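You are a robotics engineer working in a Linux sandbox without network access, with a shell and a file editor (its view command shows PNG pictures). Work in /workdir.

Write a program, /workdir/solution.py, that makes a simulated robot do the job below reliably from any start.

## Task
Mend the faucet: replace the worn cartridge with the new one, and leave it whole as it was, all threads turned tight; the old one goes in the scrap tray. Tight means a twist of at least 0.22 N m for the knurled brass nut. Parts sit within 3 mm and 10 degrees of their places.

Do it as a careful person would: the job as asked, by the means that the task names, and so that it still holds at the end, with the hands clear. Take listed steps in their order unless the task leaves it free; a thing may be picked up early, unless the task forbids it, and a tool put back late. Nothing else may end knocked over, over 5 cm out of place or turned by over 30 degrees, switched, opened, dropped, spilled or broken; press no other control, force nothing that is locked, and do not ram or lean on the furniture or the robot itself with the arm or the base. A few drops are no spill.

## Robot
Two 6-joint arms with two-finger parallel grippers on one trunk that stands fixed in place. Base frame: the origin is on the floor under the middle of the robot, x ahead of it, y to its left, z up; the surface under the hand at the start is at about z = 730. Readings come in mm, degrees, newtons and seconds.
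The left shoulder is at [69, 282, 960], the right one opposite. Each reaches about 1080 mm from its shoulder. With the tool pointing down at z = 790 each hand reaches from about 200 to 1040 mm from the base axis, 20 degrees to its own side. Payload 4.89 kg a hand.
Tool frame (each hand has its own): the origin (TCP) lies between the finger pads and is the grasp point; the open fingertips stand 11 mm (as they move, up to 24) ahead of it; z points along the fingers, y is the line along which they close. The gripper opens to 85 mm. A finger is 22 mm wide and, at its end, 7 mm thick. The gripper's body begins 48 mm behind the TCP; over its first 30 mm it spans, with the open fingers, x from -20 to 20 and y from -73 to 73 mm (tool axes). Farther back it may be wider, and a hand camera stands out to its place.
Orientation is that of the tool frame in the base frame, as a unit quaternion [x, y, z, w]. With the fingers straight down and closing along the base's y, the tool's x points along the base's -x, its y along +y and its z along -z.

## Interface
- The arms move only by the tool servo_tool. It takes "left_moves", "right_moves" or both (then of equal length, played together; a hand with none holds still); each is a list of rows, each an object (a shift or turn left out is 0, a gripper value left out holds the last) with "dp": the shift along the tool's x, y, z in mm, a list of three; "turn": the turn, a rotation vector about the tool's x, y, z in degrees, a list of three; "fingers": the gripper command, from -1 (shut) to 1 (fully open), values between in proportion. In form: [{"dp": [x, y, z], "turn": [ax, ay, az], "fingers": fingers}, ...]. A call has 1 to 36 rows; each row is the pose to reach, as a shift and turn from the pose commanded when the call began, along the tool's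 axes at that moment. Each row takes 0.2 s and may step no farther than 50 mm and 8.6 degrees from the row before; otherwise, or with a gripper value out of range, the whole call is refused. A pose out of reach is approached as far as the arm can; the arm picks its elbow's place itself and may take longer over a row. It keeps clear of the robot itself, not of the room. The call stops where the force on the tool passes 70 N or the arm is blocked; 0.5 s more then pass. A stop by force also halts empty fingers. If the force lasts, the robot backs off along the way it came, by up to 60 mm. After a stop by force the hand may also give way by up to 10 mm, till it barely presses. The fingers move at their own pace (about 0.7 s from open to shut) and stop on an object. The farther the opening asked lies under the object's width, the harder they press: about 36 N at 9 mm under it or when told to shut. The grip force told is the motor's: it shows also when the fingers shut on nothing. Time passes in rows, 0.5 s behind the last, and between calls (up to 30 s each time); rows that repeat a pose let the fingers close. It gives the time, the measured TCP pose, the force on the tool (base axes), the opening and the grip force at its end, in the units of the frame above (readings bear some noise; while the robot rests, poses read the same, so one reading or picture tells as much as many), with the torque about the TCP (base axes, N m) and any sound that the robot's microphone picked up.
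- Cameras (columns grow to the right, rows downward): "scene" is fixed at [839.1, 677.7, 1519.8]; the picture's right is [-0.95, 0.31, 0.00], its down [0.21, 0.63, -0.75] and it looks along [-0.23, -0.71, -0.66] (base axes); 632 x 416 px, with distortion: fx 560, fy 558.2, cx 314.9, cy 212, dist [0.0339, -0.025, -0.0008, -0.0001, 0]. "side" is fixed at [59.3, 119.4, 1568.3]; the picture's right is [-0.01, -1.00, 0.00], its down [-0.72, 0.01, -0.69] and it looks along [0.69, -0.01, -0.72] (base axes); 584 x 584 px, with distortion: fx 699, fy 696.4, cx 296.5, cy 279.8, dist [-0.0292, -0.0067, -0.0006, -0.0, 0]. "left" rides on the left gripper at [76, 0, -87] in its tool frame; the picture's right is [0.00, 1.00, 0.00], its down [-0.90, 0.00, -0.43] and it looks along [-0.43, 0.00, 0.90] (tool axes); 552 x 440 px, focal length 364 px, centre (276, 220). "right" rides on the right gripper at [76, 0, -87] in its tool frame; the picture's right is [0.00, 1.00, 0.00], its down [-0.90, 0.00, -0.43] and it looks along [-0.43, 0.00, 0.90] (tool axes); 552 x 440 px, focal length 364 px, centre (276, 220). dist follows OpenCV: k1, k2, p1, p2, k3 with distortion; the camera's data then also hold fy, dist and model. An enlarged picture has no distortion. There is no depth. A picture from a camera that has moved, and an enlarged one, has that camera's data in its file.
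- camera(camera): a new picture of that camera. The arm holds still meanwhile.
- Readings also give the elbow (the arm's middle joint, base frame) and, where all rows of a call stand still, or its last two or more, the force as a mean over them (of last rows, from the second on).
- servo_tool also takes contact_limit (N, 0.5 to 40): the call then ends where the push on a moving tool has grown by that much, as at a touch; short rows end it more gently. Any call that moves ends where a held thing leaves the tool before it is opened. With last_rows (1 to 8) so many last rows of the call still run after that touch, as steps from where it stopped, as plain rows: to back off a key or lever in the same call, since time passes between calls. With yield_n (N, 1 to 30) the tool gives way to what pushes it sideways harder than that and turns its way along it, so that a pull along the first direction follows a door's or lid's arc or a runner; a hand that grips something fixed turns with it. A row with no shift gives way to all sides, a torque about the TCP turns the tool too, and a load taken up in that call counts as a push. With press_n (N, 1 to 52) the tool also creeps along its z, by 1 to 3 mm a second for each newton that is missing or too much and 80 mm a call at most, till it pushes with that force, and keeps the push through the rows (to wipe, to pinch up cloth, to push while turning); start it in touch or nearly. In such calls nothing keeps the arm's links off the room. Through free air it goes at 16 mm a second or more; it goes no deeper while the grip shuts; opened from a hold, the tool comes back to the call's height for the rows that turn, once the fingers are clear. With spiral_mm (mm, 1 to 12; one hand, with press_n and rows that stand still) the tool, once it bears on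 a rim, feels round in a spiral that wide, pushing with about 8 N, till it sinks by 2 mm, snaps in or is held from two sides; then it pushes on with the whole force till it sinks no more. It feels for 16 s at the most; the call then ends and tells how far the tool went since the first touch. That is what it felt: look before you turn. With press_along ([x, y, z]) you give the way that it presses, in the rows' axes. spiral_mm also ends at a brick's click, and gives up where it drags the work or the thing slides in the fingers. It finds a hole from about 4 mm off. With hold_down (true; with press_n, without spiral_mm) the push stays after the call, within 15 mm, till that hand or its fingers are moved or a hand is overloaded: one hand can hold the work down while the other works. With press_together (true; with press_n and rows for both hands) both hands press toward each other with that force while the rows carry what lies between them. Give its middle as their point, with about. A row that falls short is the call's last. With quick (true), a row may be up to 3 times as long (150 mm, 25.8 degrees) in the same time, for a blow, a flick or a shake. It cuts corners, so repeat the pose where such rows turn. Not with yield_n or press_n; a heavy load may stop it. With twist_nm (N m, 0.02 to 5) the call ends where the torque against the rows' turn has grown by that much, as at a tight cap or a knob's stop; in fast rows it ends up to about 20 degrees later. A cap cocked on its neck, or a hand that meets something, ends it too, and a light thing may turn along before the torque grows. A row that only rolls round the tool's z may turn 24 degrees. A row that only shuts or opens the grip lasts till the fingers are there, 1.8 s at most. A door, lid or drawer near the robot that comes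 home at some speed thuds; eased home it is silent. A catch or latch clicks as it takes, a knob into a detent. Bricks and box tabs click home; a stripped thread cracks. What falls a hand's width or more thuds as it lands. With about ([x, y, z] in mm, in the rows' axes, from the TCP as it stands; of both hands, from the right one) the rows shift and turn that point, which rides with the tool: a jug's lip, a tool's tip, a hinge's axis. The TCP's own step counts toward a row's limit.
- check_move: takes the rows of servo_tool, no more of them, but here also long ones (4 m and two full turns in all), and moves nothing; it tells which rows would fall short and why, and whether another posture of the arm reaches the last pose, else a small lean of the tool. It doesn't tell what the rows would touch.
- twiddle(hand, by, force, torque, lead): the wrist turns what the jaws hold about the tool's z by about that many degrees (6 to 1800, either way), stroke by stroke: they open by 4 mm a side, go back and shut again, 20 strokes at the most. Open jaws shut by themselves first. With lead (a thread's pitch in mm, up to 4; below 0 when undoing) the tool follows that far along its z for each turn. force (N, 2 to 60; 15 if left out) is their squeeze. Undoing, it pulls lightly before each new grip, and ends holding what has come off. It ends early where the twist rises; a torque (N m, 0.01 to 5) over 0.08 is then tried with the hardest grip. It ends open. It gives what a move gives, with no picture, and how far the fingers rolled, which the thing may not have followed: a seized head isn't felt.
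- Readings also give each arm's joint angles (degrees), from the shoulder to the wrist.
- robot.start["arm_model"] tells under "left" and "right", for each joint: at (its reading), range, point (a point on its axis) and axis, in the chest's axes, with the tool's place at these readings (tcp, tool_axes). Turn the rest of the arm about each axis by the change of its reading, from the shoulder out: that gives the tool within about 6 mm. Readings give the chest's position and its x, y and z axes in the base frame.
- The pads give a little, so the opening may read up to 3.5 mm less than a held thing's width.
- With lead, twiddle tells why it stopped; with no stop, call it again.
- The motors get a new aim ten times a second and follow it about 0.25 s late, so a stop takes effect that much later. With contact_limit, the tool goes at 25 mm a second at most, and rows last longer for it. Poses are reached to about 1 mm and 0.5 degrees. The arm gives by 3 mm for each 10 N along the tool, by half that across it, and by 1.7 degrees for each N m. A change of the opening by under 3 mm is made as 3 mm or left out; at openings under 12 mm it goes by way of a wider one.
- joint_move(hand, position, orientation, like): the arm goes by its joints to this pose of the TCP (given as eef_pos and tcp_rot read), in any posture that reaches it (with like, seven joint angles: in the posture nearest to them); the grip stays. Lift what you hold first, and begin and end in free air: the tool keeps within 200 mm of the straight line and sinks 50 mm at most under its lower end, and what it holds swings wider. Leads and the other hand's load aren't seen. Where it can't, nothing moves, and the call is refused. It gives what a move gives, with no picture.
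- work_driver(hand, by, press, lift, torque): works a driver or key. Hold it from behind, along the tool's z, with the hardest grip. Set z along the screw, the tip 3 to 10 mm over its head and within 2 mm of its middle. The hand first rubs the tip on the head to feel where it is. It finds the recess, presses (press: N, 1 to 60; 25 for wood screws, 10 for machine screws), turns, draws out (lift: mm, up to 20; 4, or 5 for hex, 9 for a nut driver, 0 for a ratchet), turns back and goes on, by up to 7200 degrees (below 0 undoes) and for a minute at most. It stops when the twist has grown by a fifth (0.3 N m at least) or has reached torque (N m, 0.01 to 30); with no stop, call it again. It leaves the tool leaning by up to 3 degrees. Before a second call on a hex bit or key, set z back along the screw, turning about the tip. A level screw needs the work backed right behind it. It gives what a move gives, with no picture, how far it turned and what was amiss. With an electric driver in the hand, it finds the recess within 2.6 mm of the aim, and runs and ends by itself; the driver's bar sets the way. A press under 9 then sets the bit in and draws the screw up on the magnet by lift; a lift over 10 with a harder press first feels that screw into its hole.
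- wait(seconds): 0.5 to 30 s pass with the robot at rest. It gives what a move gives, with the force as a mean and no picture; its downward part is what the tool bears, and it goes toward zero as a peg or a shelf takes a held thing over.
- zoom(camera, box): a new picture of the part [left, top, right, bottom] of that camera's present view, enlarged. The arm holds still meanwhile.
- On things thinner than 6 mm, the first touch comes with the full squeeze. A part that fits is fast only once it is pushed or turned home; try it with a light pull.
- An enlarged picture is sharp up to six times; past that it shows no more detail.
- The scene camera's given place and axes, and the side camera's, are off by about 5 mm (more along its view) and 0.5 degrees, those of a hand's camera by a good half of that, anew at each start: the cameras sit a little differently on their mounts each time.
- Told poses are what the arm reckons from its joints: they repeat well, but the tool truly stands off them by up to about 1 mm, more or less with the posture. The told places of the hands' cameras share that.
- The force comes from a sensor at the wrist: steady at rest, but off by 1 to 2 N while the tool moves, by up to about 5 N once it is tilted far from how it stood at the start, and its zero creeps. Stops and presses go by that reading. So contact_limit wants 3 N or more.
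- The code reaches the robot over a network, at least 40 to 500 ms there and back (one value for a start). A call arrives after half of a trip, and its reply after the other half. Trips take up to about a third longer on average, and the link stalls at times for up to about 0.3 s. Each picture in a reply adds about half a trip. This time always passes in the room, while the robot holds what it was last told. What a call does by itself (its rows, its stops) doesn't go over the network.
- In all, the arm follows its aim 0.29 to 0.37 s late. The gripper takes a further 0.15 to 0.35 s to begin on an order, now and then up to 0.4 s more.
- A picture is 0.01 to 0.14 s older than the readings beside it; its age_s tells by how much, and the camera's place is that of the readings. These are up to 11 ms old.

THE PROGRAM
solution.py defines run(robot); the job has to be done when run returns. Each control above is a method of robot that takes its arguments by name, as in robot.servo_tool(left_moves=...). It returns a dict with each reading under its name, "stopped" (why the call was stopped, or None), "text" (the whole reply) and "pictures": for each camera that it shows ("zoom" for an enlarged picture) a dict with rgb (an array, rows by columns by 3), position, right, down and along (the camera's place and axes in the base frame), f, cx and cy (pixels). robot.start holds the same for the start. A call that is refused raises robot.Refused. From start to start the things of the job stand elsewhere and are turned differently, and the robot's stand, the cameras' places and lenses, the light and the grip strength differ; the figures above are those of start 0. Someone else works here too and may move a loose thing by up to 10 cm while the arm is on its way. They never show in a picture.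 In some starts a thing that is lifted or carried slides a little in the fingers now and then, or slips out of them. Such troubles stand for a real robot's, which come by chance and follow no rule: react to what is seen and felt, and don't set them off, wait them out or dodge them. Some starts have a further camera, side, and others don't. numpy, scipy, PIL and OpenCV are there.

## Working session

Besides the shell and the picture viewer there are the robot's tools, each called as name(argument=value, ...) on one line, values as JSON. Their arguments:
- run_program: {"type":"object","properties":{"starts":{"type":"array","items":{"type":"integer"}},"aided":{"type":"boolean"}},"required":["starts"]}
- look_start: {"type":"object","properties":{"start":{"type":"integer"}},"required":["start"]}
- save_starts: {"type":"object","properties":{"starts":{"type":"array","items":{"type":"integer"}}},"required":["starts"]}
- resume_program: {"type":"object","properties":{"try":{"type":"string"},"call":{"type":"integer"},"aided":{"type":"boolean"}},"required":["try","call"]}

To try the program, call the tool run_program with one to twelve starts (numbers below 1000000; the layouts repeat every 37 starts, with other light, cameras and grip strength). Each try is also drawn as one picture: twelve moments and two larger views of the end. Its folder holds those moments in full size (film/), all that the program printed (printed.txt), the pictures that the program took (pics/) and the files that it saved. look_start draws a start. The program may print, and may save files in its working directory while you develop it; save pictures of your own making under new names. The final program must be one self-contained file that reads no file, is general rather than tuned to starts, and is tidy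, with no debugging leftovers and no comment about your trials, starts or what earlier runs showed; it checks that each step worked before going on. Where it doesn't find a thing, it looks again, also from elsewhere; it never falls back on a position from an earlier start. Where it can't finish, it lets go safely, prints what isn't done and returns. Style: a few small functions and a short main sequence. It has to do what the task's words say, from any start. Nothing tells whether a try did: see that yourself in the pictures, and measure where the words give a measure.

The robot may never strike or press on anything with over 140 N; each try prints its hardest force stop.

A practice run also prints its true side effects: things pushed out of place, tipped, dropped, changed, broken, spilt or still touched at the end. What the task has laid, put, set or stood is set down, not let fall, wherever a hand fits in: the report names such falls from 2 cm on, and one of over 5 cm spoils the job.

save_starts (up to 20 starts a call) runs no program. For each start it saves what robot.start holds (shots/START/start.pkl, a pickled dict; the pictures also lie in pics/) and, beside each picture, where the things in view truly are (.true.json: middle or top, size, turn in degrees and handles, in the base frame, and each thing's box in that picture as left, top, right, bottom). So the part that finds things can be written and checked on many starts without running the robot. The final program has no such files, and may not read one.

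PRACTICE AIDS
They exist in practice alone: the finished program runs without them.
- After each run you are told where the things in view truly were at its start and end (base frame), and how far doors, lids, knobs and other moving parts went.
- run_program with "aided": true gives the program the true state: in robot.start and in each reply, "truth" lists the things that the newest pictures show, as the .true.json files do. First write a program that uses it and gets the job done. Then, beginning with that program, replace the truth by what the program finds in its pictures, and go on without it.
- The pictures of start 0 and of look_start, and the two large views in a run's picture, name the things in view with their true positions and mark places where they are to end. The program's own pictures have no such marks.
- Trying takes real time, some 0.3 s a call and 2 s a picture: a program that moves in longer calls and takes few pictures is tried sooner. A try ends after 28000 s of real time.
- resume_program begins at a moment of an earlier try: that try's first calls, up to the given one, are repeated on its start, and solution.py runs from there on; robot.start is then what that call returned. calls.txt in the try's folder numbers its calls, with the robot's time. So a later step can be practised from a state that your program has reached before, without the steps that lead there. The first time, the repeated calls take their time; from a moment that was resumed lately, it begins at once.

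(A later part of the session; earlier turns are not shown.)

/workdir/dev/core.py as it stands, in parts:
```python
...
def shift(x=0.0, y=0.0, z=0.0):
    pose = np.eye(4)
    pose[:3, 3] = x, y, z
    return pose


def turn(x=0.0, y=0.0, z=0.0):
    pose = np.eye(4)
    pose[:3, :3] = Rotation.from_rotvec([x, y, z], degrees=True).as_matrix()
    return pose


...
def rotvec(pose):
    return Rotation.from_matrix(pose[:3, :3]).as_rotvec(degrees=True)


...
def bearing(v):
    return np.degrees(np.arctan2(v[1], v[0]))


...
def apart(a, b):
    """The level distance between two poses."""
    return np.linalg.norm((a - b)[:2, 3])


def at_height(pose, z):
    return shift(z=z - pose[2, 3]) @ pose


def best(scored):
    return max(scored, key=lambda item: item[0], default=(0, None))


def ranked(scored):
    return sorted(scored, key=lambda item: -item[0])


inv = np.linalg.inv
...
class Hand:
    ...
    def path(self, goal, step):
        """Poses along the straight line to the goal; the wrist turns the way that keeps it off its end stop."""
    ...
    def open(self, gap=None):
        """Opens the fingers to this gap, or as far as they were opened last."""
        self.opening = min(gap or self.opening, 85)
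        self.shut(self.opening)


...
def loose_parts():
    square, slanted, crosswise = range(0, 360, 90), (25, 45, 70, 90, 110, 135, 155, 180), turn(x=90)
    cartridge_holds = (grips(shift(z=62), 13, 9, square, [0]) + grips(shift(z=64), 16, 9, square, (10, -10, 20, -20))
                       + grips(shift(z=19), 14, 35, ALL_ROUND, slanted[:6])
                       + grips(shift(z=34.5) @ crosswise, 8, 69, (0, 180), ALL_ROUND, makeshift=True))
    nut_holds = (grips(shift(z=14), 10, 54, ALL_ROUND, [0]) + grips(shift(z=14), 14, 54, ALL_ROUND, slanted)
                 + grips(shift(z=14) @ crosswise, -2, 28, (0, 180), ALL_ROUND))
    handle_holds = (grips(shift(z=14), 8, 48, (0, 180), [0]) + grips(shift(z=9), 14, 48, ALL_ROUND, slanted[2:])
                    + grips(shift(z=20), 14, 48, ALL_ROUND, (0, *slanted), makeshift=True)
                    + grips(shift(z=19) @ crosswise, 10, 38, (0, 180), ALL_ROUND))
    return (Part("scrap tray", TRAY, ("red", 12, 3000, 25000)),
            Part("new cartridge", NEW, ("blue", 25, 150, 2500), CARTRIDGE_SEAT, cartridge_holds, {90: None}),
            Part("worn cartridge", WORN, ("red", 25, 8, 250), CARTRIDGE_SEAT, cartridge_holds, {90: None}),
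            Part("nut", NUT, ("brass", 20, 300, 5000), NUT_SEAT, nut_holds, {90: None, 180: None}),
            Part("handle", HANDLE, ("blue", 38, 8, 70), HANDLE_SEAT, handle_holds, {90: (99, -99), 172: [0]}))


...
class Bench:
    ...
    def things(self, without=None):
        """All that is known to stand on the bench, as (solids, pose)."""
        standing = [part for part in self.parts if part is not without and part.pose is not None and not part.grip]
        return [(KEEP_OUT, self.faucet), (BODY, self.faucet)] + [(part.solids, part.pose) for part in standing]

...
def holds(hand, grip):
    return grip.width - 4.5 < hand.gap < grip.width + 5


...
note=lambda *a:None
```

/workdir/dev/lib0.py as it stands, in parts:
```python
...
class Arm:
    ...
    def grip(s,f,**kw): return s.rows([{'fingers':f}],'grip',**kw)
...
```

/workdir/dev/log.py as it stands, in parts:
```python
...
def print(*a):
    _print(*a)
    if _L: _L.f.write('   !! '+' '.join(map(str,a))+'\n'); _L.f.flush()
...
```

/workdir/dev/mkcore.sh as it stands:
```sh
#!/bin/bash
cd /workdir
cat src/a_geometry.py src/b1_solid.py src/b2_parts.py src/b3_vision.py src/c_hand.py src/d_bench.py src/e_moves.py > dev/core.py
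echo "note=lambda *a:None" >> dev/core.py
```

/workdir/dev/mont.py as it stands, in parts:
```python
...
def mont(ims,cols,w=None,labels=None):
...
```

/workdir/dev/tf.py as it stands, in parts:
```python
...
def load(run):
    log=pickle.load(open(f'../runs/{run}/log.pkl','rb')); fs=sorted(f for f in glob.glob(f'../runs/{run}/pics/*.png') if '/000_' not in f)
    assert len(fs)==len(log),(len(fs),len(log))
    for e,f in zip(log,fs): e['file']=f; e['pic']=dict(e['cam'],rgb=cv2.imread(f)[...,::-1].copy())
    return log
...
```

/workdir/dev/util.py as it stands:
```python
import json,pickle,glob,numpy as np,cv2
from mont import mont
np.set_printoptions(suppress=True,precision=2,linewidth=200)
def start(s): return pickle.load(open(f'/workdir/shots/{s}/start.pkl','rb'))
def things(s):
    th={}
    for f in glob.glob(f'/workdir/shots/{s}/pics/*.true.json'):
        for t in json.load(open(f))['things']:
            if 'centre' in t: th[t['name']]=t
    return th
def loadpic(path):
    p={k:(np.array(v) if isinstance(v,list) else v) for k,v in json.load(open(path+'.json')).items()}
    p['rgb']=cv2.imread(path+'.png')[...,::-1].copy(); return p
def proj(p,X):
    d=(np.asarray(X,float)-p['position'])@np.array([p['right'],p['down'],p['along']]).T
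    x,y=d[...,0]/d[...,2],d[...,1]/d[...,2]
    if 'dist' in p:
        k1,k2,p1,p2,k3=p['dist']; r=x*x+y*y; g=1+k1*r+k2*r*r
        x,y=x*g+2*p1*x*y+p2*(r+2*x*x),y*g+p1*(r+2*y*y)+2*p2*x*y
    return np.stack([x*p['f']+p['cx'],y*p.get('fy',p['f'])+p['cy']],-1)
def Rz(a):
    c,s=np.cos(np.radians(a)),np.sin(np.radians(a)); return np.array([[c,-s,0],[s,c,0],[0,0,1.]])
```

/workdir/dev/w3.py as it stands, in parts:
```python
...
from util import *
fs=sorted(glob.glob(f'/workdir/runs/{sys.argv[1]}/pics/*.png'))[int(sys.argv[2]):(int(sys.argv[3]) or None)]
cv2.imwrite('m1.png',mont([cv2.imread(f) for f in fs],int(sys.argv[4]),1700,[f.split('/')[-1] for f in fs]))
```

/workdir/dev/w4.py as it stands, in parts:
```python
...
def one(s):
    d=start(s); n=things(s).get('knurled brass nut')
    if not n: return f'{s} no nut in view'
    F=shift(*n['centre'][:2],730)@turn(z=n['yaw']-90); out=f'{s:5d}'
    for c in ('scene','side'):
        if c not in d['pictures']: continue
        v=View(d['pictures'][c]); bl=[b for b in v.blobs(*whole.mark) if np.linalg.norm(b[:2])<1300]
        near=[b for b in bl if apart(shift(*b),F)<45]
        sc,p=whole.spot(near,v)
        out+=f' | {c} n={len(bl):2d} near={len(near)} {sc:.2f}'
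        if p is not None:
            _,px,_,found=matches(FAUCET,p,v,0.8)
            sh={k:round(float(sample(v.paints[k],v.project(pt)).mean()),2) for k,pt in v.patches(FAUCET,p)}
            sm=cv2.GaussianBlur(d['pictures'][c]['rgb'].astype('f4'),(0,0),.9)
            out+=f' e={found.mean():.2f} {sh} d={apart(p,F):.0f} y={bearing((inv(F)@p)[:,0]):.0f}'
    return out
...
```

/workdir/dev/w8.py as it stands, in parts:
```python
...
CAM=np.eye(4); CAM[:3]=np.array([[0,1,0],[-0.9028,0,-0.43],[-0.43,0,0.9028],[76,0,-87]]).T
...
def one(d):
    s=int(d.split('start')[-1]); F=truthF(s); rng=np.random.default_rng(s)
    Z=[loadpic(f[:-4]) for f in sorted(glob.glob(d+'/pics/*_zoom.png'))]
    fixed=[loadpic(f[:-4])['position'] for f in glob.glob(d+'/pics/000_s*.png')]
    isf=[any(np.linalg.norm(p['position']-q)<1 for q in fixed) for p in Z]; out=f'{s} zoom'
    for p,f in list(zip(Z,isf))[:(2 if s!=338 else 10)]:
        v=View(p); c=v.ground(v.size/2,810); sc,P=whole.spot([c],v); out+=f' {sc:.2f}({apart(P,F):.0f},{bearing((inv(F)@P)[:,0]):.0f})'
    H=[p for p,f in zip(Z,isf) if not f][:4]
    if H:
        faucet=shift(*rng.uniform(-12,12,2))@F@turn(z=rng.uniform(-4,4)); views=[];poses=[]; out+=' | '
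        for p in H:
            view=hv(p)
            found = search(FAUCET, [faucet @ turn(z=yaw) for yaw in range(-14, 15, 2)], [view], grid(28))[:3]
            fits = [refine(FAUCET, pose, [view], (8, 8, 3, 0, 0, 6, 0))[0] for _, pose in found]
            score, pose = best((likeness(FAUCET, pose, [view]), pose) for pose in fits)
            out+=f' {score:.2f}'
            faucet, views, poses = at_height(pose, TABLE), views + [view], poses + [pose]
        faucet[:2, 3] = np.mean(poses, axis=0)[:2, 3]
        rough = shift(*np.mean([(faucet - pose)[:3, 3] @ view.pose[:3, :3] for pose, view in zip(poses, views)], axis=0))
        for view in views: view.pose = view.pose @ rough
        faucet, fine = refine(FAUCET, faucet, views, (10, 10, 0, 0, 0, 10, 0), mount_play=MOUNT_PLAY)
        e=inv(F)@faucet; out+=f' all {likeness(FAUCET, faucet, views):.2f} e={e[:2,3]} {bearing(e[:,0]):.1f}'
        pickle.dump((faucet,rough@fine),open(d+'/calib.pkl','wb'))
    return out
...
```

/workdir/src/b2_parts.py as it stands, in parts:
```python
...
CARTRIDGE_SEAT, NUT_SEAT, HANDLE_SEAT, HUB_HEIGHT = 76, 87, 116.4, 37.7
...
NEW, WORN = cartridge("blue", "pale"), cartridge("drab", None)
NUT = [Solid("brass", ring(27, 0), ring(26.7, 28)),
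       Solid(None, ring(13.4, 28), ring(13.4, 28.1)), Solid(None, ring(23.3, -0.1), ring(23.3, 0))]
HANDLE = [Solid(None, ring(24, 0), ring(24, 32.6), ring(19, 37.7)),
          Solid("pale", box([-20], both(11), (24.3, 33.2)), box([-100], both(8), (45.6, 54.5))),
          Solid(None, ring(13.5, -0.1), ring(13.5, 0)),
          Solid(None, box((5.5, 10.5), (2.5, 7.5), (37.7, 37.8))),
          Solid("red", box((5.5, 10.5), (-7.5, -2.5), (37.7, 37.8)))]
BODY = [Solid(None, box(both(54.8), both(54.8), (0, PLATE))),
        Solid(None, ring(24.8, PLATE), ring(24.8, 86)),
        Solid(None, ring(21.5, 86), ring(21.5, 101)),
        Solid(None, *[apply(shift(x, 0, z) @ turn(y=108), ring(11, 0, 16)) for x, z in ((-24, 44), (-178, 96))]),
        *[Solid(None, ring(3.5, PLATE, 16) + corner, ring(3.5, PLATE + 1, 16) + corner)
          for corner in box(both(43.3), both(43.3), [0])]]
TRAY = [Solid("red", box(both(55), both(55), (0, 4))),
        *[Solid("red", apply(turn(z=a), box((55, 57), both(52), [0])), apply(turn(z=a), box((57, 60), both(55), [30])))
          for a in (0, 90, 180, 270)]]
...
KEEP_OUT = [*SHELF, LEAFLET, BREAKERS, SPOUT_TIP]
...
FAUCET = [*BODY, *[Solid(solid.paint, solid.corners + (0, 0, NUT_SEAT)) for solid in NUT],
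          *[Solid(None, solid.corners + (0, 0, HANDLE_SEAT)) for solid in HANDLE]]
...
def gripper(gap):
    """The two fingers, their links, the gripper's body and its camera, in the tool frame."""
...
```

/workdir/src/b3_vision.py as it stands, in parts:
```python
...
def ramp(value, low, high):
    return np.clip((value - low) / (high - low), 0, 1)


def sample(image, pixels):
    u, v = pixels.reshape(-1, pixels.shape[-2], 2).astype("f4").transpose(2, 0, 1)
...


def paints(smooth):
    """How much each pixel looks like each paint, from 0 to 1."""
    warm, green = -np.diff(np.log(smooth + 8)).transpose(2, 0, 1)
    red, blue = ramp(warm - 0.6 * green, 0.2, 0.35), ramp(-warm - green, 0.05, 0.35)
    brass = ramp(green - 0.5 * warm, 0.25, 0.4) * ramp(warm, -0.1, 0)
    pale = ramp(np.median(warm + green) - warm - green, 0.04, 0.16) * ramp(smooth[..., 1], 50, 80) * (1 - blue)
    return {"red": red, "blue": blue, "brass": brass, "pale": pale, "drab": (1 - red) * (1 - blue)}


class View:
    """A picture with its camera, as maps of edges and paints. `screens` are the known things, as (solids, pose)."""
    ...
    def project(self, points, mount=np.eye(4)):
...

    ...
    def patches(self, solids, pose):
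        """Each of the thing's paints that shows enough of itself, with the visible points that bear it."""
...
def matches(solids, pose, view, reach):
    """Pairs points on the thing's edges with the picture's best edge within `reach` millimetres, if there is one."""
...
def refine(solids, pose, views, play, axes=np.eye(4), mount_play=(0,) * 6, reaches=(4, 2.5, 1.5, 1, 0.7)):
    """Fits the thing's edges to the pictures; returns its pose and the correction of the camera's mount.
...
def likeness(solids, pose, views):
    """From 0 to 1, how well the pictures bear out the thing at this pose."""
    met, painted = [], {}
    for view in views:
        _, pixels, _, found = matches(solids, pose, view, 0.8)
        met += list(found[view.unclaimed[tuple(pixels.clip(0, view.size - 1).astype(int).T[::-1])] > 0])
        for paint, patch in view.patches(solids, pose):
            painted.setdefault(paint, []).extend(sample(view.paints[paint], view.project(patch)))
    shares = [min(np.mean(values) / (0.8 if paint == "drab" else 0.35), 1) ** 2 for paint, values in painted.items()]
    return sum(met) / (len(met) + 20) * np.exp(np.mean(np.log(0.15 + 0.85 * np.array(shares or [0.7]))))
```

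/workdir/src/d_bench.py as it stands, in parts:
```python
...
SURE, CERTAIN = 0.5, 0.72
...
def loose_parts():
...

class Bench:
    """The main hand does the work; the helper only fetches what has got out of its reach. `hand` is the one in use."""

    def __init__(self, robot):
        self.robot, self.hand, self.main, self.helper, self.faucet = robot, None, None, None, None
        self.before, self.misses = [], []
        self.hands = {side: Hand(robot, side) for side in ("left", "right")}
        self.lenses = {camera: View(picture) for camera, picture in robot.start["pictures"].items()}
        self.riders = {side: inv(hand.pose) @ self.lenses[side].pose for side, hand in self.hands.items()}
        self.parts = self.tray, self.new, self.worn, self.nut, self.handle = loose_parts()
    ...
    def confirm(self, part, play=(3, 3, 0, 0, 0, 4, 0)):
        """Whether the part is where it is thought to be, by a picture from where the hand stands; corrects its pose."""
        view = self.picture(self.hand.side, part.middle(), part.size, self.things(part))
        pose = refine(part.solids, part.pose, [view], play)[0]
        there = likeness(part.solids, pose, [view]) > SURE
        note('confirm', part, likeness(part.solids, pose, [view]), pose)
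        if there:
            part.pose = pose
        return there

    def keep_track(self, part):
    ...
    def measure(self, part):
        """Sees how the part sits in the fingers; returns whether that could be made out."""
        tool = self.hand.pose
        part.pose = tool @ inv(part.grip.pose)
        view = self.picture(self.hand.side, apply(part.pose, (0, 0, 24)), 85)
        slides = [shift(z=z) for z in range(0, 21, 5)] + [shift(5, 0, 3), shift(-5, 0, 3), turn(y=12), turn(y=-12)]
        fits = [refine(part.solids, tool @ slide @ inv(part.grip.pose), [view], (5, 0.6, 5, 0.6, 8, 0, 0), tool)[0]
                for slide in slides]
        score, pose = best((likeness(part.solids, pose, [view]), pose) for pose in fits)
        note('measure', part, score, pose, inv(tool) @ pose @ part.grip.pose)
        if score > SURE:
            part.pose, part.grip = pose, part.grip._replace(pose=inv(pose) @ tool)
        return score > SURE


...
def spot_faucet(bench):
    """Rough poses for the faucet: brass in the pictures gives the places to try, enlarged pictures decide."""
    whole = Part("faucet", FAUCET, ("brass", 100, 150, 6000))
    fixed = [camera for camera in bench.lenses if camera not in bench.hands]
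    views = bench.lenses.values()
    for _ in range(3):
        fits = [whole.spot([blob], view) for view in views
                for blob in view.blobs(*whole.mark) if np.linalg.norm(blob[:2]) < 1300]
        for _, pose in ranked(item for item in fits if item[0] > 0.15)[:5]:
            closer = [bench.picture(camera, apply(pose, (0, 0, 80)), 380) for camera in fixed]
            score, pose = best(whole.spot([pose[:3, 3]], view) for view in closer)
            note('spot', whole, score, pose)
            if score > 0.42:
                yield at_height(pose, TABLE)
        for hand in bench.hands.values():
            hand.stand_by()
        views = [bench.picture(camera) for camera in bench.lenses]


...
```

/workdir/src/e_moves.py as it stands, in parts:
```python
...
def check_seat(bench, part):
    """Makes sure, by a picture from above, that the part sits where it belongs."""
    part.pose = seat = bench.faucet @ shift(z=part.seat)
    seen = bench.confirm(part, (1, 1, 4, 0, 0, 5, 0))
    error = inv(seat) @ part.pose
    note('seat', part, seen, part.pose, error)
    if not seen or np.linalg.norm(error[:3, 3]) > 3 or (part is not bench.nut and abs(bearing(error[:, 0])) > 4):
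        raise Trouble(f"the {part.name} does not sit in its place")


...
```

```bash
cd /workdir; python3 - <<'E'
def sub(p,old,new):
    s=open(p).read(); assert s.count(old)==1,(p,old,s.count(old)); open(p,'w').write(s.replace(old,new))
sub('src/b3_vision.py','''    return sum(met) / (len(met) + 20) * np.exp(np.mean(np.log(0.15 + 0.85 * np.array(shares or [0.7]))))
''','''    return sum(met) / (len(met) + 20) * np.exp(np.mean(np.log(0.15 + 0.85 * np.array(shares or [0.7]))))


def best_fit(solids, guesses, view, play, axes=np.eye(4)):
    """The best fit to one picture from these guesses at the thing's pose: (likeness, pose)."""
    fits = [refine(solids, guess, [view], play, axes)[0] for guess in guesses]
    return best((likeness(solids, fit, [view]), fit) for fit in fits)
''')
sub('src/d_bench.py','''        pose = refine(part.solids, part.pose, [view], play)[0]
        there = likeness(part.solids, pose, [view]) > SURE
        note('confirm', part, likeness(part.solids, pose, [view]), pose)
        if there:
            part.pose = pose
        return there
''','''        score, pose = best_fit(part.solids, swung(part.pose) if part is self.handle else [part.pose], view, play)
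        note('confirm', part, score, pose)
        if score > SURE:
            part.pose = pose
        return score > SURE
''')
sub('src/d_bench.py','''        fits = [refine(part.solids, tool @ slide @ inv(part.grip.pose), [view], (5, 0.6, 5, 0.6, 8, 0, 0), tool)[0]
                for slide in slides]
        score, pose = best((likeness(part.solids, pose, [view]), pose) for pose in fits)
''','''        guesses = [tool @ slide @ inv(part.grip.pose) for slide in slides]
        score, pose = best_fit(part.solids, guesses, view, (5, 0.6, 5, 0.6, 8, 0, 0), tool)
        if part is self.handle:
            score, pose = best_fit(part.solids, swung(pose), view, (3, 0.6, 3, 0.6, 4, 0, 4), tool)
''')
sub('src/d_bench.py','''        fits = [refine(FAUCET, pose, [view], (8, 8, 3, 0, 0, 6, 0))[0] for _, pose in found]
        score, pose = best((likeness(FAUCET, pose, [view]), pose) for pose in fits)
''','''        score, pose = best_fit(FAUCET, [pose for _, pose in found], view, (8, 8, 3, 0, 0, 6, 0))
''')
sub('src/d_bench.py','''class Bench:
''','''def swung(pose):
    """Guesses for the handle, whose round hub may roll between the pads and swing the lever a long way."""
    return [pose @ turn(z=spin) for spin in range(-16, 17, 4)]


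class Bench:
''')
sub('src/d_bench.py','''ranked(item for item in fits if item[0] > 0.15)[:5]''','''ranked(item for item in fits if item[0] > 0.25)[:8]''')
sub('src/d_bench.py','''if score > 0.42:''','''if score > 0.45:''')
E
cd dev; ./mkcore.sh; cat > w9.py <<'E'
# handle: last three pictures of a run (confirm on table, in hand, on seat)
import sys,os,time
from w8 import *
tray,new,worn,nut,handle=loose_parts()
def one(d):
    if not os.path.exists(d+'/calib.pkl'): return d
    F,M=pickle.load(open(d+'/calib.pkl','rb')); s=int(d.split('start')[-1])
    Z=[loadpic(f[:-4]) for f in sorted(glob.glob(d+'/pics/*_zoom.png'))][-3:]
    out=f'{s}'
    def view(p,gap,screens=()):
        tool=View(p).pose@inv(CAM)
        return View(p,M,list(screens)+[(gripper(gap)[:4],tool)]),tool
    v,tool=view(Z[2],70,[(KEEP_OUT,F),(BODY,F),(NUT,F@shift(z=87))]); seat=F@shift(z=HANDLE_SEAT); t0=time.time()
    for off in (0,-7,12):
        G=seat@turn(z=off)
        a=best_fit(HANDLE,[G],v,(1,1,4,0,0,5,0)); b=best_fit(HANDLE,swung(G),v,(1,1,4,0,0,5,0))
        out+=f' [{a[0]:.2f} {bearing((inv(seat)@a[1])[:,0]):5.1f} > {b[0]:.2f} {bearing((inv(seat)@b[1])[:,0]):5.1f}]'
    out+=f' {(time.time()-t0)/3:.1f}s\n    hand'
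    v,tool=view(Z[1],46)
    g=min(handle.holds[:2],key=lambda g:abs(bearing((inv(seat)@tool@inv(g.pose))[:,0])))
    slides = [shift(z=z) for z in range(0, 21, 5)] + [shift(5, 0, 3), shift(-5, 0, 3), turn(y=12), turn(y=-12)]
    for off in (0,-7,12):
        t0=time.time()
        a=best_fit(HANDLE,[tool@x@inv(g.pose)@turn(z=off) for x in slides],v,(5,.6,5,.6,8,0,0),tool)
        b=best_fit(HANDLE,swung(a[1]),v,(3,.6,3,.6,4,0,4),tool)
        e=inv(tool@inv(g.pose))@b[1]
        out+=f' [{a[0]:.2f} > {b[0]:.2f} {e[:3,3].round(1)} {rotvec(e).round(1)}]'
    return out+f' {time.time()-t0:.1f}s lever {"away" if g is handle.holds[0] else "to camera"}'
if __name__=='__main__':
    from multiprocessing import Pool
    for o in Pool(2).imap(one,sorted(glob.glob('../runs/'+sys.argv[1]+'*'))): print(o,flush=True)
E
OMP_NUM_THREADS=1 python3 w9.py 024
```

```text
333 [0.88   0.3 > 0.88   0.3] [0.60  -7.2 > 0.88   0.3] [0.52  12.1 > 0.88   0.3] 0.5s
    hand [0.85 > 0.85 [-0.1 -0.1 -0.4] [ 0.3 -0.2 -0.3]] [0.72 > 0.86 [-0.1 -0.1 -0.4] [ 0.3 -0.2 -0.3]] [0.65 > 0.85 [-0.1 -0.1 -0.4] [ 0.2 -0.2 -0.2]] 1.0s lever away
334 [0.64   1.1 > 0.86   7.0] [0.64  -7.2 > 0.86   7.0] [0.60  10.6 > 0.86   7.0] 0.7s
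    hand [0.74 > 0.85 [ 0.1  0.2 -0.4] [ 0.  -0.1  7.1]] [0.71 > 0.85 [ 0.2  0.2 -0.4] [ 0.  -0.2  7.1]] [0.71 > 0.84 [ 0.2  0.2 -0.4] [ 0.  -0.1  7.1]] 1.1s lever away
335 [0.85  -1.0 > 0.85  -1.0] [0.73  -4.1 > 0.85  -1.0] [0.62  11.3 > 0.85  -1.0] 0.7s
    hand [0.85 > 0.86 [-1.6 -0.2 -0.2] [-0.  -0.3 -1.2]] [0.79 > 0.86 [-1.6 -0.2 -0.2] [-0.  -0.3 -1.1]] [0.76 > 0.86 [-1.5 -0.2 -0.2] [-0.  -0.3 -1.2]] 1.0s lever away
336 [0.90  -0.2 > 0.90  -0.2] [0.61  -7.1 > 0.90  -0.2] [0.54  11.9 > 0.90  -0.2] 0.7s
    hand [0.83 > 0.83 [ 1.2  0.1 -0.5] [ 0.1 -0.4 -0.5]] [0.71 > 0.83 [ 1.2  0.2 -0.4] [ 0.1 -0.3 -0.5]] [0.64 > 0.84 [ 1.2  0.1 -0.5] [ 0.1 -0.4 -0.4]] 1.0s lever away
337 [0.86  -0.1 > 0.86  -0.1] [0.65  -6.6 > 0.86  -0.1] [0.51  12.7 > 0.86  -0.1] 0.6s
    hand [0.85 > 0.84 [ 0.8 -0.  -0.5] [ 0.1 -0.1  0.4]] [0.73 > 0.83 [ 0.8 -0.  -0.6] [ 0.1 -0.1 -0.4]] [0.71 > 0.84 [ 0.8 -0.1 -0.5] [ 0.1 -0.2  0.5]] 0.9s lever away
../runs/024_start338
353 [0.89   0.4 > 0.89   0.4] [0.59  -7.4 > 0.88   0.4] [0.62  12.4 > 0.89   0.4] 0.6s
    hand [0.83 > 0.84 [-1.9 -0.  -0.1] [0.  0.1 1.3]] [0.74 > 0.84 [-1.9  0.1 -0. ] [0.1 0.2 0.4]] [0.73 > 0.84 [-1.9  0.1 -0. ] [0.1 0.2 0.4]] 0.8s lever away
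354 [0.85  -0.2 > 0.85  -0.2] [0.70  -5.3 > 0.85  -0.1] [0.54  12.1 > 0.85  -0.2] 0.5s
    hand [0.86 > 0.85 [-0.5  0.3 -0.2] [-0.2 -0.  -0.3]] [0.70 > 0.85 [-0.5  0.3 -0.2] [-0.2 -0.1 -0.4]] [0.67 > 0.85 [-0.5  0.3 -0.2] [-0.2 -0.  -0.3]] 0.9s lever away
356 [0.85  -0.3 > 0.85  -0.3] [0.65  -7.0 > 0.85  -0.3] [0.54  11.5 > 0.85  -0.3] 0.6s
    hand [0.82 > 0.84 [0.1 0.2 0.6] [ 0.1  0.3 -0.2]] [0.70 > 0.84 [0.  0.2 0.6] [ 0.2  0.3 -0.3]] [0.71 > 0.84 [0.1 0.1 0.7] [ 0.1  0.3 -0.1]] 1.0s lever away
357 [0.91  -0.2 > 0.91  -0.2] [0.63  -7.2 > 0.91  -0.2] [0.50  11.4 > 0.91  -0.2] 0.6s
    hand [0.86 > 0.85 [ 1.  -0.1 -0.6] [ 0.1 -0.3 -0.3]] [0.69 > 0.86 [ 0.9 -0.1 -0.6] [ 0.1 -0.3 -0.4]] [0.63 > 0.85 [ 1.  -0.1 -0.6] [ 0.1 -0.3 -0.3]] 0.8s lever away
358 [0.86   0.9 > 0.86   0.9] [0.60  -6.8 > 0.85   0.9] [0.55  12.4 > 0.86   0.9] 0.7s
    hand [0.83 > 0.84 [ 0.7  0.1 -0.3] [ 0.1 -0.   0.7]] [0.67 > 0.83 [ 0.7  0.1 -0.3] [ 0.1 -0.   0.7]] [0.66 > 0.84 [ 0.7  0.  -0.3] [ 0.1 -0.1  0.8]] 1.0s lever away
369 [0.89  -0.7 > 0.89  -0.7] [0.60  -5.6 > 0.89  -0.7] [0.59  11.5 > 0.89  -0.7] 0.6s
    hand [0.86 > 0.85 [-1.   0.1  0.6] [ 0.1  0.  -0.5]] [0.71 > 0.86 [-1.   0.1  0.6] [ 0.1  0.  -0.4]] [0.62 > 0.86 [-1.   0.1  0.6] [ 0.1  0.  -0.5]] 0.8s lever away
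```

```bash
cd /workdir; grep -h "## seat" runs/023*/trace.txt runs/020*/trace.txt runs/022*/trace.txt | sed 's/p=\[[^]]*\]//; s/TRUE.*//; s/yaw=[^ ]* tilt=[^ ]*//' | grep -v "seat nut" | python3 -c "
import sys,re,numpy as np
np.set_printoptions(suppress=True,precision=1,linewidth=200)
D={}
for l in sys.stdin:
    n=l.split()[2]; d,r=[np.array(x.split(),float) for x in re.findall(r'\[([^]]*)\]',l)]
    D.setdefault(n,[]).append([np.linalg.norm(d),r[2]])
for n,v in D.items(): v=np.array(v); print(n,'dist',np.sort(v[:,0]),'\n yaw',np.sort(v[:,1]))
"; for w in confirm measure find; do echo $w; grep -h "## $w" runs/023*/trace.txt runs/020*/trace.txt | awk '{n=$3; s=($3=="new"||$3=="worn"||$3=="scrap")?$5:$4; print n, s}' | python3 -c "
import sys,numpy as np
D={}
for l in sys.stdin: n,s=l.split(); D.setdefault(n,[]).append(float(s))
for n,v in D.items(): print('  ',n,len(v),[x for x in sorted(v) if x<0.75])
"; done
```

```text
new dist [0.2 0.3 0.3 0.3 0.3 0.4 0.5 0.5 0.5 0.5 0.5 0.6 0.7 0.7 0.8 0.8 0.8 0.8 0.9 0.9 0.9 1.  1.  1.1 1.1 1.2 1.3] 
 yaw [-1.9 -1.1 -0.5 -0.4 -0.4 -0.3 -0.3 -0.2 -0.1 -0.1 -0.1 -0.1  0.1  0.1  0.2  0.2  0.2  0.2  0.3  0.3  0.3  0.4  0.5  0.5  1.5  2.1  3. ]
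handle dist [0.1 0.1 0.1 0.1 0.2 0.2 0.2 0.2 0.2 0.2 0.2 0.2 0.3 0.3 0.3 0.3 0.4 0.4 0.4 0.4 0.5 0.5 0.5 0.6 0.6] 
 yaw [-1.2 -0.8 -0.7 -0.2 -0.2  0.   0.   0.   0.   0.1  0.1  0.1  0.1  0.2  0.2  0.2  0.2  0.3  0.3  0.3  0.4  0.4  0.6  1.1  1.3]
confirm
   handle 96 [0.0, 0.15]
   nut 76 [0.02]
   worn 58 [0.58, 0.6, 0.64, 0.65, 0.66, 0.69, 0.7, 0.72, 0.72, 0.73, 0.73, 0.74]
   scrap 24 [0.56, 0.59, 0.59, 0.59, 0.6, 0.62, 0.62, 0.65, 0.66, 0.68, 0.69, 0.69, 0.69, 0.69, 0.71, 0.71, 0.72, 0.73, 0.74, 0.74, 0.74]
   new 67 [0.23]
measure
   handle 48 [0.17, 0.19]
   nut 47 []
   worn 28 []
   new 32 [0.7, 0.73]
find
   new 29 []
   scrap 24 [0.64, 0.65, 0.65, 0.66, 0.68, 0.68, 0.69, 0.7, 0.71, 0.72, 0.72, 0.72, 0.73, 0.73, 0.73, 0.74, 0.74, 0.74]
   handle 34 [0.0, 0.0, 0.23, 0.27, 0.32, 0.32, 0.33, 0.33, 0.36, 0.37, 0.37, 0.38, 0.38, 0.38, 0.38, 0.38, 0.38, 0.39, 0.39, 0.39, 0.39, 0.41, 0.42, 0.45, 0.45, 0.47, 0.48, 0.51, 0.52, 0.69]
   worn 4 []
   nut 36 [0.0, 0.0, 0.0, 0.0, 0.04, 0.04, 0.05, 0.06, 0.06, 0.06, 0.07, 0.07, 0.07, 0.07, 0.07, 0.07, 0.08, 0.08, 0.09, 0.11, 0.26, 0.4, 0.41, 0.41, 0.42, 0.43, 0.44, 0.46, 0.47, 0.51]
```

```bash
cd /workdir; grep -H "## confirm worn" runs/02[03]*/trace.txt runs/01[89]*/trace.txt | awk '$6<0.7' | sed 's/runs.//; s/.trace.txt: *## confirm worn cartridge//' | cut -c1-130; echo; grep -H "## find worn" runs/02[03]*/trace.txt runs/01[789]*/trace.txt | sed 's/runs.//; s/.trace.txt: *## find worn cartridge//' | cut -c1-130 | head -30
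```

```text
020_start20 0.58 p=[ 479.1 -568.2  734.7] yaw=89.6 tilt=0.3 TRUE [480.0, -566.0, 769.0] 89 t0
020_start25 0.65 p=[823.8 -34.1 734.3] yaw=179.8 tilt=0.3 TRUE [822.0, -34.0, 769.0] -180 t0
020_start4 0.64 p=[650.4  40.1 734.2] yaw=88.4 tilt=0.5 TRUE [651.0, 43.0, 769.0] 89 t0
020_start7 0.60 p=[ 727.8 -168.6  734.4] yaw=30.0 tilt=0.2 TRUE [730.0, -167.0, 769.0] 29 t0
023_start205 0.66 p=[ 480.4 -568.   734.3] yaw=90.8 tilt=0.3 TRUE [481.0, -565.0, 769.0] 90 t0
023_start207 0.69 p=[601.6  -9.  734. ] yaw=150.7 tilt=0.2 TRUE [600.0, -8.0, 769.0] 150 t0
018_start25 0.52 p=[ 518.8 -130.9  747.3] yaw=83.9 tilt=91.2 TRUE [521.0, -130.0, 746.0] 168 t90
018_start4 0.63 p=[650.2  40.6 734.3] yaw=89.0 tilt=0.3 TRUE [651.0, 44.0, 769.0] 89 t0
018_start5 0.67 p=[894.1  36.8 733.5] yaw=31.2 tilt=0.1 TRUE [896.0, 39.0, 769.0] 32 t0
019_start1 0.49 p=[553.4 -14.  734.4] yaw=91.4 tilt=0.4 TRUE [553.0, -13.0, 769.0] 90 t0
019_start10 0.65 p=[582.7 -69.3 733.6] yaw=120.9 tilt=0.2 TRUE [582.0, -69.0, 769.0] 121 t0
019_start20 0.35 p=[ 606.9 -567.9  747.1] yaw=3.3 tilt=91.5 TRUE [607.0, -602.0, 747.0] -94 t90
019_start20 0.20 p=[ 607.1 -566.9  747.1] yaw=-5.7 tilt=91.1 TRUE [607.0, -602.0, 747.0] -94 t90
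019_start20 0.69 p=[ 607.1 -567.3  746. ] yaw=-3.3 tilt=90.8 TRUE [607.0, -602.0, 747.0] -94 t90

020_start25 0.87 p=[660.2 112.1 729.2] yaw=88.9 tilt=0.1 TRUE [659.0, 113.0, 765.0] 89 t0
020_start5 0.91 p=[841.1 -66.  729.1] yaw=86.8 tilt=0.2 TRUE [842.0, -63.0, 765.0] 88 t0
023_start204 0.80 p=[ 708.  -172.6  757. ] yaw=127.9 tilt=69.2 TRUE [736.0, -155.0, 771.0] 170 t69
023_start204 0.88 p=[ 646.6 -247.4  750.7] yaw=119.0 tilt=90.6 TRUE [677.0, -228.0, 752.0] -151 t90
017_start12 0.86 p=[ 446.1 -426.5  750.5] yaw=145.7 tilt=90.0 TRUE [426.0, -453.0, 752.0] 56 t90
017_start12 0.86 p=[ 446.3 -426.9  750.4] yaw=145.7 tilt=90.1 TRUE [426.0, -453.0, 752.0] 56 t90
017_start12 0.87 p=[ 446.2 -426.8  750.3] yaw=145.6 tilt=90.0 TRUE [426.0, -453.0, 752.0] 56 t90
017_start12 0.87 p=[ 446.2 -426.8  750.5] yaw=145.6 tilt=90.0 TRUE [426.0, -453.0, 752.0] 56 t90
017_start12 0.87 p=[ 446.4 -426.8  750.2] yaw=145.7 tilt=90.1 TRUE [426.0, -453.0, 752.0] 56 t90
017_start8 0.82 p=[511.8 -28.6 751.6] yaw=147.0 tilt=89.9 TRUE [492.0, -57.0, 753.0] 58 t90
017_start8 0.78 p=[514.5 -23.  751.3] yaw=-33.5 tilt=89.7 TRUE [494.0, -52.0, 753.0] 57 t90
017_start8 0.81 p=[514.3 -23.2 751.8] yaw=145.0 tilt=89.5 TRUE [494.0, -52.0, 753.0] 57 t90
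017_start8 0.83 p=[514.2 -23.  751.5] yaw=145.4 tilt=89.6 TRUE [494.0, -52.0, 753.0] 57 t90
017_start8 0.84 p=[514.5 -23.2 750.8] yaw=146.6 tilt=90.0 TRUE [494.0, -52.0, 753.0] 57 t90
018_start25 0.50 p=[ 520.5 -130.1  747.3] yaw=82.4 tilt=91.2 TRUE [521.0, -130.0, 746.0] 168 t90
018_start25 0.86 p=[821.6 -28.7 749.9] yaw=-91.9 tilt=74.5 TRUE [787.0, -31.0, 758.0] 178 t74
019_start1 0.65 p=[553.8 -14.  732.9] yaw=-178.2 tilt=0.1 TRUE [553.0, -13.0, 769.0] 90 t0
019_start20 0.46 p=[ 580.6 -584.9  740.7] yaw=73.1 tilt=101.3 TRUE [607.0, -602.0, 747.0] -94 t90
019_start20 0.53 p=[ 597.4 -619.   768.4] yaw=40.4 tilt=170.7 TRUE [607.0, -602.0, 747.0] -94 t90
019_start20 0.00 TRUE [607.0, -602.0, 747.0] -94 t90
019_start20 0.48 p=[ 632.  -481.7  798.9] yaw=-135.3 tilt=85.3 TRUE [607.0, -602.0, 747.0] -94 t90
019_start20 0.50 p=[ 605.  -475.2  900.6] yaw=70.3 tilt=163.4 TRUE [607.0, -602.0, 747.0] -94 t90
019_start20 0.00 TRUE [607.0, -602.0, 747.0] -94 t90
019_start20 0.55 p=[ 602.9 -607.5  724.9] yaw=87.0 tilt=36.0 TRUE [607.0, -602.0, 747.0] -94 t90
019_start20 0.39 p=[ 583.8 -527.7  798.7] yaw=44.5 tilt=141.3 TRUE [607.0, -602.0, 747.0] -94 t90
019_start20 0.00 TRUE [607.0, -602.0, 747.0] -94 t90
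019_start20 0.70 p=[ 607.2 -566.8  747.3] yaw=-3.2 tilt=91.8 TRUE [607.0, -602.0, 747.0] -94 t90
019_start20 0.80 p=[ 607.4 -566.7  747.1] yaw=-1.4 tilt=91.5 TRUE [607.0, -602.0, 747.0] -94 t90
019_start20 0.78 p=[ 607.1 -566.8  747.1] yaw=-5.4 tilt=91.1 TRUE [607.0, -602.0, 747.0] -94 t90
019_start20 0.72 p=[ 607.6 -566.8  746.1] yaw=-5.3 tilt=91.0 TRUE [607.0, -602.0, 747.0] -94 t90
```

```bash
cd /workdir/dev; cat > w10.py <<'E'
# worn cartridge in the tray and the tray itself
import sys,os,time
from w8 import *
tray,new,worn,nut,handle=loose_parts()
def one(d):
    if not os.path.exists(d+'/calib.pkl'): return d,None
    F,M=pickle.load(open(d+'/calib.pkl','rb')); s=int(d.split('start')[-1]); k=s%37 if s%37!=36 else 1035
    t=things(k)['scrap tray']; T=shift(*t['centre'][:2],730)@turn(z=t['yaw'])
    fs=sorted(glob.glob(d+'/pics/*.png')); out=f'{s}'; L=[]
    for f in fs[18:]:
        if 'zoom' not in f: continue
        p=loadpic(f[:-4]); v=View(p); tool=v.pose@inv(CAM)
        if apart(tool,T)<15 and tool[2,3]>950: L.append((p,tool))
    if len(L)<2: return d,None
    p,tool=L[-1]; v=View(p,M,[(KEEP_OUT,F),(BODY,F),(gripper(21)[:4],tool)]); sc,T=best_fit(TRAY,[T],v,(3,3,0,0,0,4,0)); out+=f' tray {sc:.2f}'
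    _,px,_,found=matches(TRAY,T,v,0.8); out+=f' e={found.mean():.2f}'
    p,tool=L[-2]; v=View(p,M,[(KEEP_OUT,F),(BODY,F),(TRAY,T),(gripper(21)[:4],tool)])
    sc,P=best_fit(WORN,[at_height(shift(*tool[:3,3]),734)@turn(z=bearing(tool[:,0])+a) for a in (0,90,180,270)],v,(3,3,0,0,0,4,0))
    _,px,_,found=matches(WORN,P,v,0.8)
    sh={k:round(float(sample(v.paints[k],v.project(pt)).mean()),2) for k,pt in v.patches(WORN,P)}
    im=p['rgb'][...,::-1].copy()
    for q,f in zip(px,found): cv2.circle(im,q.round().astype(int).tolist(),1,(0,255,0) if f else (255,0,255),-1)
    return out+f' worn {sc:.2f} e={found.mean():.2f} {sh}',im
if __name__=='__main__':
    from multiprocessing import Pool
    ims=[];lab=[]
    for o,im in Pool(2).imap(one,sorted(glob.glob('../runs/'+sys.argv[1]+'*'))):
        print(o,flush=True)
        if im is not None: h,w=im.shape[:2]; ims.append(im[h//5:-h//5,w//4:-w//4]); lab.append(o[:3])
    cv2.imwrite('m1.png',mont(ims,6,1700,lab))
E
OMP_NUM_THREADS=1 python3 w10.py 024
```

```text
333 tray 0.74 e=0.77 worn 0.80 e=0.96 {'red': 1.0, 'drab': 0.68}
334 tray 0.70 e=0.73 worn 0.71 e=0.90 {'red': 0.75, 'drab': 0.62}
335 tray 0.78 e=0.81 worn 0.76 e=0.96 {'red': 1.0, 'drab': 0.64}
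336 tray 0.67 e=0.70 worn 0.71 e=0.94 {'red': 1.0, 'drab': 0.6}
337 tray 0.72 e=0.75 worn 0.64 e=0.90 {'red': 0.95, 'drab': 0.54}
../runs/024_start338
353 tray 0.70 e=0.73 worn 0.72 e=0.94 {'red': 0.99, 'drab': 0.61}
354 tray 0.74 e=0.78 worn 0.65 e=0.96 {'red': 1.0, 'drab': 0.51}multiprocessing.pool.RemoteTraceback: 
"""
Traceback (most recent call last):
  File "/workdir/dev/w10.py", line 8, in one
    t=things(k)['scrap tray']; T=shift(*t['centre'][:2],730)@turn(z=t['yaw'])
      ~~~~~~~~~^^^^^^^^^^^^^^
KeyError: 'scrap tray'
"""

The above exception was the direct cause of the following exception:

Traceback (most recent call last):
  File "/workdir/dev/w10.py", line 27, in <module>
    for o,im in Pool(2).imap(one,sorted(glob.glob('../runs/'+sys.argv[1]+'*'))):
                ~~~~~~~~~~~~^^^^^^^^^^^^^^^^^^^^^^^^^^^^^^^^^^^^^^^^^^^^^^^^^^^
KeyError: 'scrap tray'
```

View /workdir/dev/m1.png

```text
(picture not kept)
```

```bash
cd /workdir/dev; python3 - <<'E'
s=open('w10.py').read()
s=s.replace("t=things(k)['scrap tray']; T=shift(*t['centre'][:2],730)@turn(z=t['yaw'])","t=next(things(j)['scrap tray'] for j in [k]+list(range(1000,1072)) if j%37==s%37 and 'scrap tray' in things(j)); T=shift(*t['centre'][:2],730)@turn(z=t['yaw'])")
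s=s.replace("    im=p['rgb']","""    sm=cv2.GaussianBlur(p['rgb'].astype('f4'),(0,0),.9); warm,green=-np.diff(np.log(sm+8)).transpose(2,0,1); R=warm-.6*green
    out+=' body'+str(np.percentile(sample(R,v.project(dict(v.patches(WORN,P))['drab'])),[20,50,80,95]))
    v2=View(p,M,[(WORN,P)]); out+=' trayred'+str(np.percentile(sample(R,v2.project(dict(v2.patches(TRAY,T))['red'])),[5,20,50]))
    im=p['rgb']""")
open('w10.py','w').write(s)
E
OMP_NUM_THREADS=1 python3 w10.py 024
```

```text
333 tray 0.74 e=0.77 body[0.06 0.16 0.33 0.36] trayred[0.53 0.54 0.74] worn 0.80 e=0.96 {'red': 1.0, 'drab': 0.68}
334 tray 0.70 e=0.73 body[0.09 0.23 0.34 0.4 ] trayred[0.5  0.53 0.67] worn 0.71 e=0.90 {'red': 0.75, 'drab': 0.62}
335 tray 0.78 e=0.81 body[0.06 0.18 0.36 0.39] trayred[0.46 0.51 0.73] worn 0.76 e=0.96 {'red': 1.0, 'drab': 0.64}
336 tray 0.67 e=0.70 body[0.1  0.19 0.49 0.52] trayred[0.54 0.59 0.76] worn 0.71 e=0.94 {'red': 1.0, 'drab': 0.6}
337 tray 0.72 e=0.75 body[0.07 0.27 0.35 0.41] trayred[0.48 0.51 0.64] worn 0.64 e=0.90 {'red': 0.95, 'drab': 0.54}
../runs/024_start338
353 tray 0.70 e=0.73 body[0.1  0.22 0.36 0.4 ] trayred[0.47 0.53 0.63] worn 0.72 e=0.94 {'red': 0.99, 'drab': 0.61}
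354 tray 0.74 e=0.78 body[0.11 0.29 0.32 0.38] trayred[0.46 0.54 0.66] worn 0.65 e=0.96 {'red': 1.0, 'drab': 0.51}
356 tray 0.72 e=0.77 body[0.08 0.23 0.28 0.31] trayred[0.47 0.54 0.71] worn 0.85 e=0.97 {'red': 1.0, 'drab': 0.73}
357 tray 0.66 e=0.69 body[0.06 0.18 0.39 0.44] trayred[0.52 0.54 0.66] worn 0.70 e=0.95 {'red': 1.0, 'drab': 0.58}
```

```bash
cd /workdir; python3 - <<'E'
def sub(p,old,new):
    s=open(p).read(); assert s.count(old)==1,(p,old,s.count(old)); open(p,'w').write(s.replace(old,new))
sub('src/b3_vision.py','''    return {"red": red, "blue": blue, "brass": brass, "pale": pale, "drab": (1 - red) * (1 - blue)}
''','''    drab = ramp(0.6 * green - warm, -0.5, -0.33) * (1 - blue)
    return {"red": red, "blue": blue, "brass": brass, "pale": pale, "drab": drab}
''')
E
cd dev; ./mkcore.sh; OMP_NUM_THREADS=1 python3 w10.py 024 | sed 's/body.*worn/worn/'; cat > w11.py <<'E'
# paint shares of handle / new cartridge / nut in every hand picture of a run where the faucet is still whole
import sys,os,time
from w8 import *
def one(d):
    if not os.path.exists(d+'/calib.pkl'): return d
    F,M=pickle.load(open(d+'/calib.pkl','rb')); s=int(d.split('start')[-1]); out=f'{s}'
    fixed=[loadpic(f[:-4])['position'] for f in glob.glob(d+'/pics/000_s*.png')]
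    Z=[loadpic(f[:-4]) for f in sorted(glob.glob(d+'/pics/*.png')) if '/000_' not in f]
    Z=[p for p in Z if not any(np.linalg.norm(p['position']-q)<1 for q in fixed)]
    for p in Z[:8]+Z[-1:]:
        tool=View(p).pose@inv(CAM); v=View(p,M,[(gripper(85)[:4],tool)]); P=F@shift(z=HANDLE_SEAT)
        sh={k:round(float(sample(v.paints[k],v.project(pt)).mean()),2) for k,pt in v.patches(HANDLE,P)}
        out+=f" {sh.get('pale','-')}"
    return out
if __name__=='__main__':
    from multiprocessing import Pool
    for o in Pool(2).imap(one,sorted(glob.glob('../runs/'+sys.argv[1]+'*'))): print(o,flush=True)
E
OMP_NUM_THREADS=1 python3 w11.py 024
```

```text
333 tray 0.74 e=0.77 worn 0.92 e=0.96 {'red': 1.0, 'drab': 0.97}
334 tray 0.70 e=0.73 worn 0.92 e=0.97 {'red': 1.0, 'drab': 0.93}
335 tray 0.78 e=0.81 worn 0.91 e=0.96 {'red': 1.0, 'drab': 0.93}
336 tray 0.67 e=0.70 worn 0.79 e=0.94 {'red': 1.0, 'drab': 0.69}
337 tray 0.72 e=0.75 worn 0.92 e=0.97 {'red': 1.0, 'drab': 0.94}
../runs/024_start338
353 tray 0.70 e=0.73 worn 0.91 e=0.95 {'red': 1.0, 'drab': 0.95}
354 tray 0.74 e=0.78 worn 0.92 e=0.96 {'red': 1.0, 'drab': 0.95}
356 tray 0.72 e=0.77 worn 0.92 e=0.97 {'red': 1.0, 'drab': 0.99}
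357 tray 0.66 e=0.69 worn 0.91 e=0.95 {'red': 1.0, 'drab': 0.85}
333 0.74 0.94 0.85 0.77 1.0 0.99 0.96 0.89 0.77
334 0.8 0.98 0.86 0.64 0.98 0.99 1.0 0.99 0.74
335 0.76 1.0 0.92 0.96 1.0 0.99 1.0 0.87 0.6
336 0.77 1.0 0.79 0.56 1.0 1.0 1.0 0.96 0.68
337 0.77 0.86 0.82 0.61 1.0 0.84 0.79 0.99 0.7
../runs/024_start338
353 0.76 1.0 0.85 0.56 0.98 1.0 1.0 1.0 1.0
354 0.76 0.99 0.85 0.63 1.0 0.88 0.93 1.0 0.79
356 0.82 1.0 0.88 0.6 1.0 1.0 1.0 1.0 0.79
357 0.74 0.97 0.78 0.68 1.0 0.99 0.96 0.94 0.62
358 0.76 1.0 0.88 0.71 1.0 1.0 1.0 0.99 0.86
369 0.75 0.75 0.97 0.73 0.79 1.0 1.0 1.0 0.82
```

```bash
cd /workdir; sed -i 's/abs(bearing(error\[:, 0\])) > 4)/abs(bearing(error[:, 0])) > 3.5)/' src/e_moves.py; grep -n "> 3.5)" src/e_moves.py; dev/mkcore.sh; cp -r src old/src_v6; python3 dev/final.py; python3 -c "import solution; print('ok')"; awk 'length>120' solution.py; cp solution.py old/solution_v6_final.py; cd dev; OMP_NUM_THREADS=1 timeout 300 python3 tp.py 0 5 2>&1 | tail -5
```

```text
261:    if not seen or np.linalg.norm(error[:3, 3]) > 3 or (part is not bench.nut and abs(bearing(error[:, 0])) > 3.5):
unused local scores score
unused local scores score
unused local scores score
unused local scores score
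1338 lines; over 125: []
ok
0 l 48/0/0>37,-135,t0 54/0/0>134,-134,t0 | 9/0/0 | 9/0/0 | 54/0/0 | 48/0/0 0.8s
5 r 48/0/0>38,125,t0 54/0/0>126,72,t0 | 9/0/0 9/20/20 | 35/25/25 9/0/0 | 54/0/0 | 48/0/0 1.8s
```

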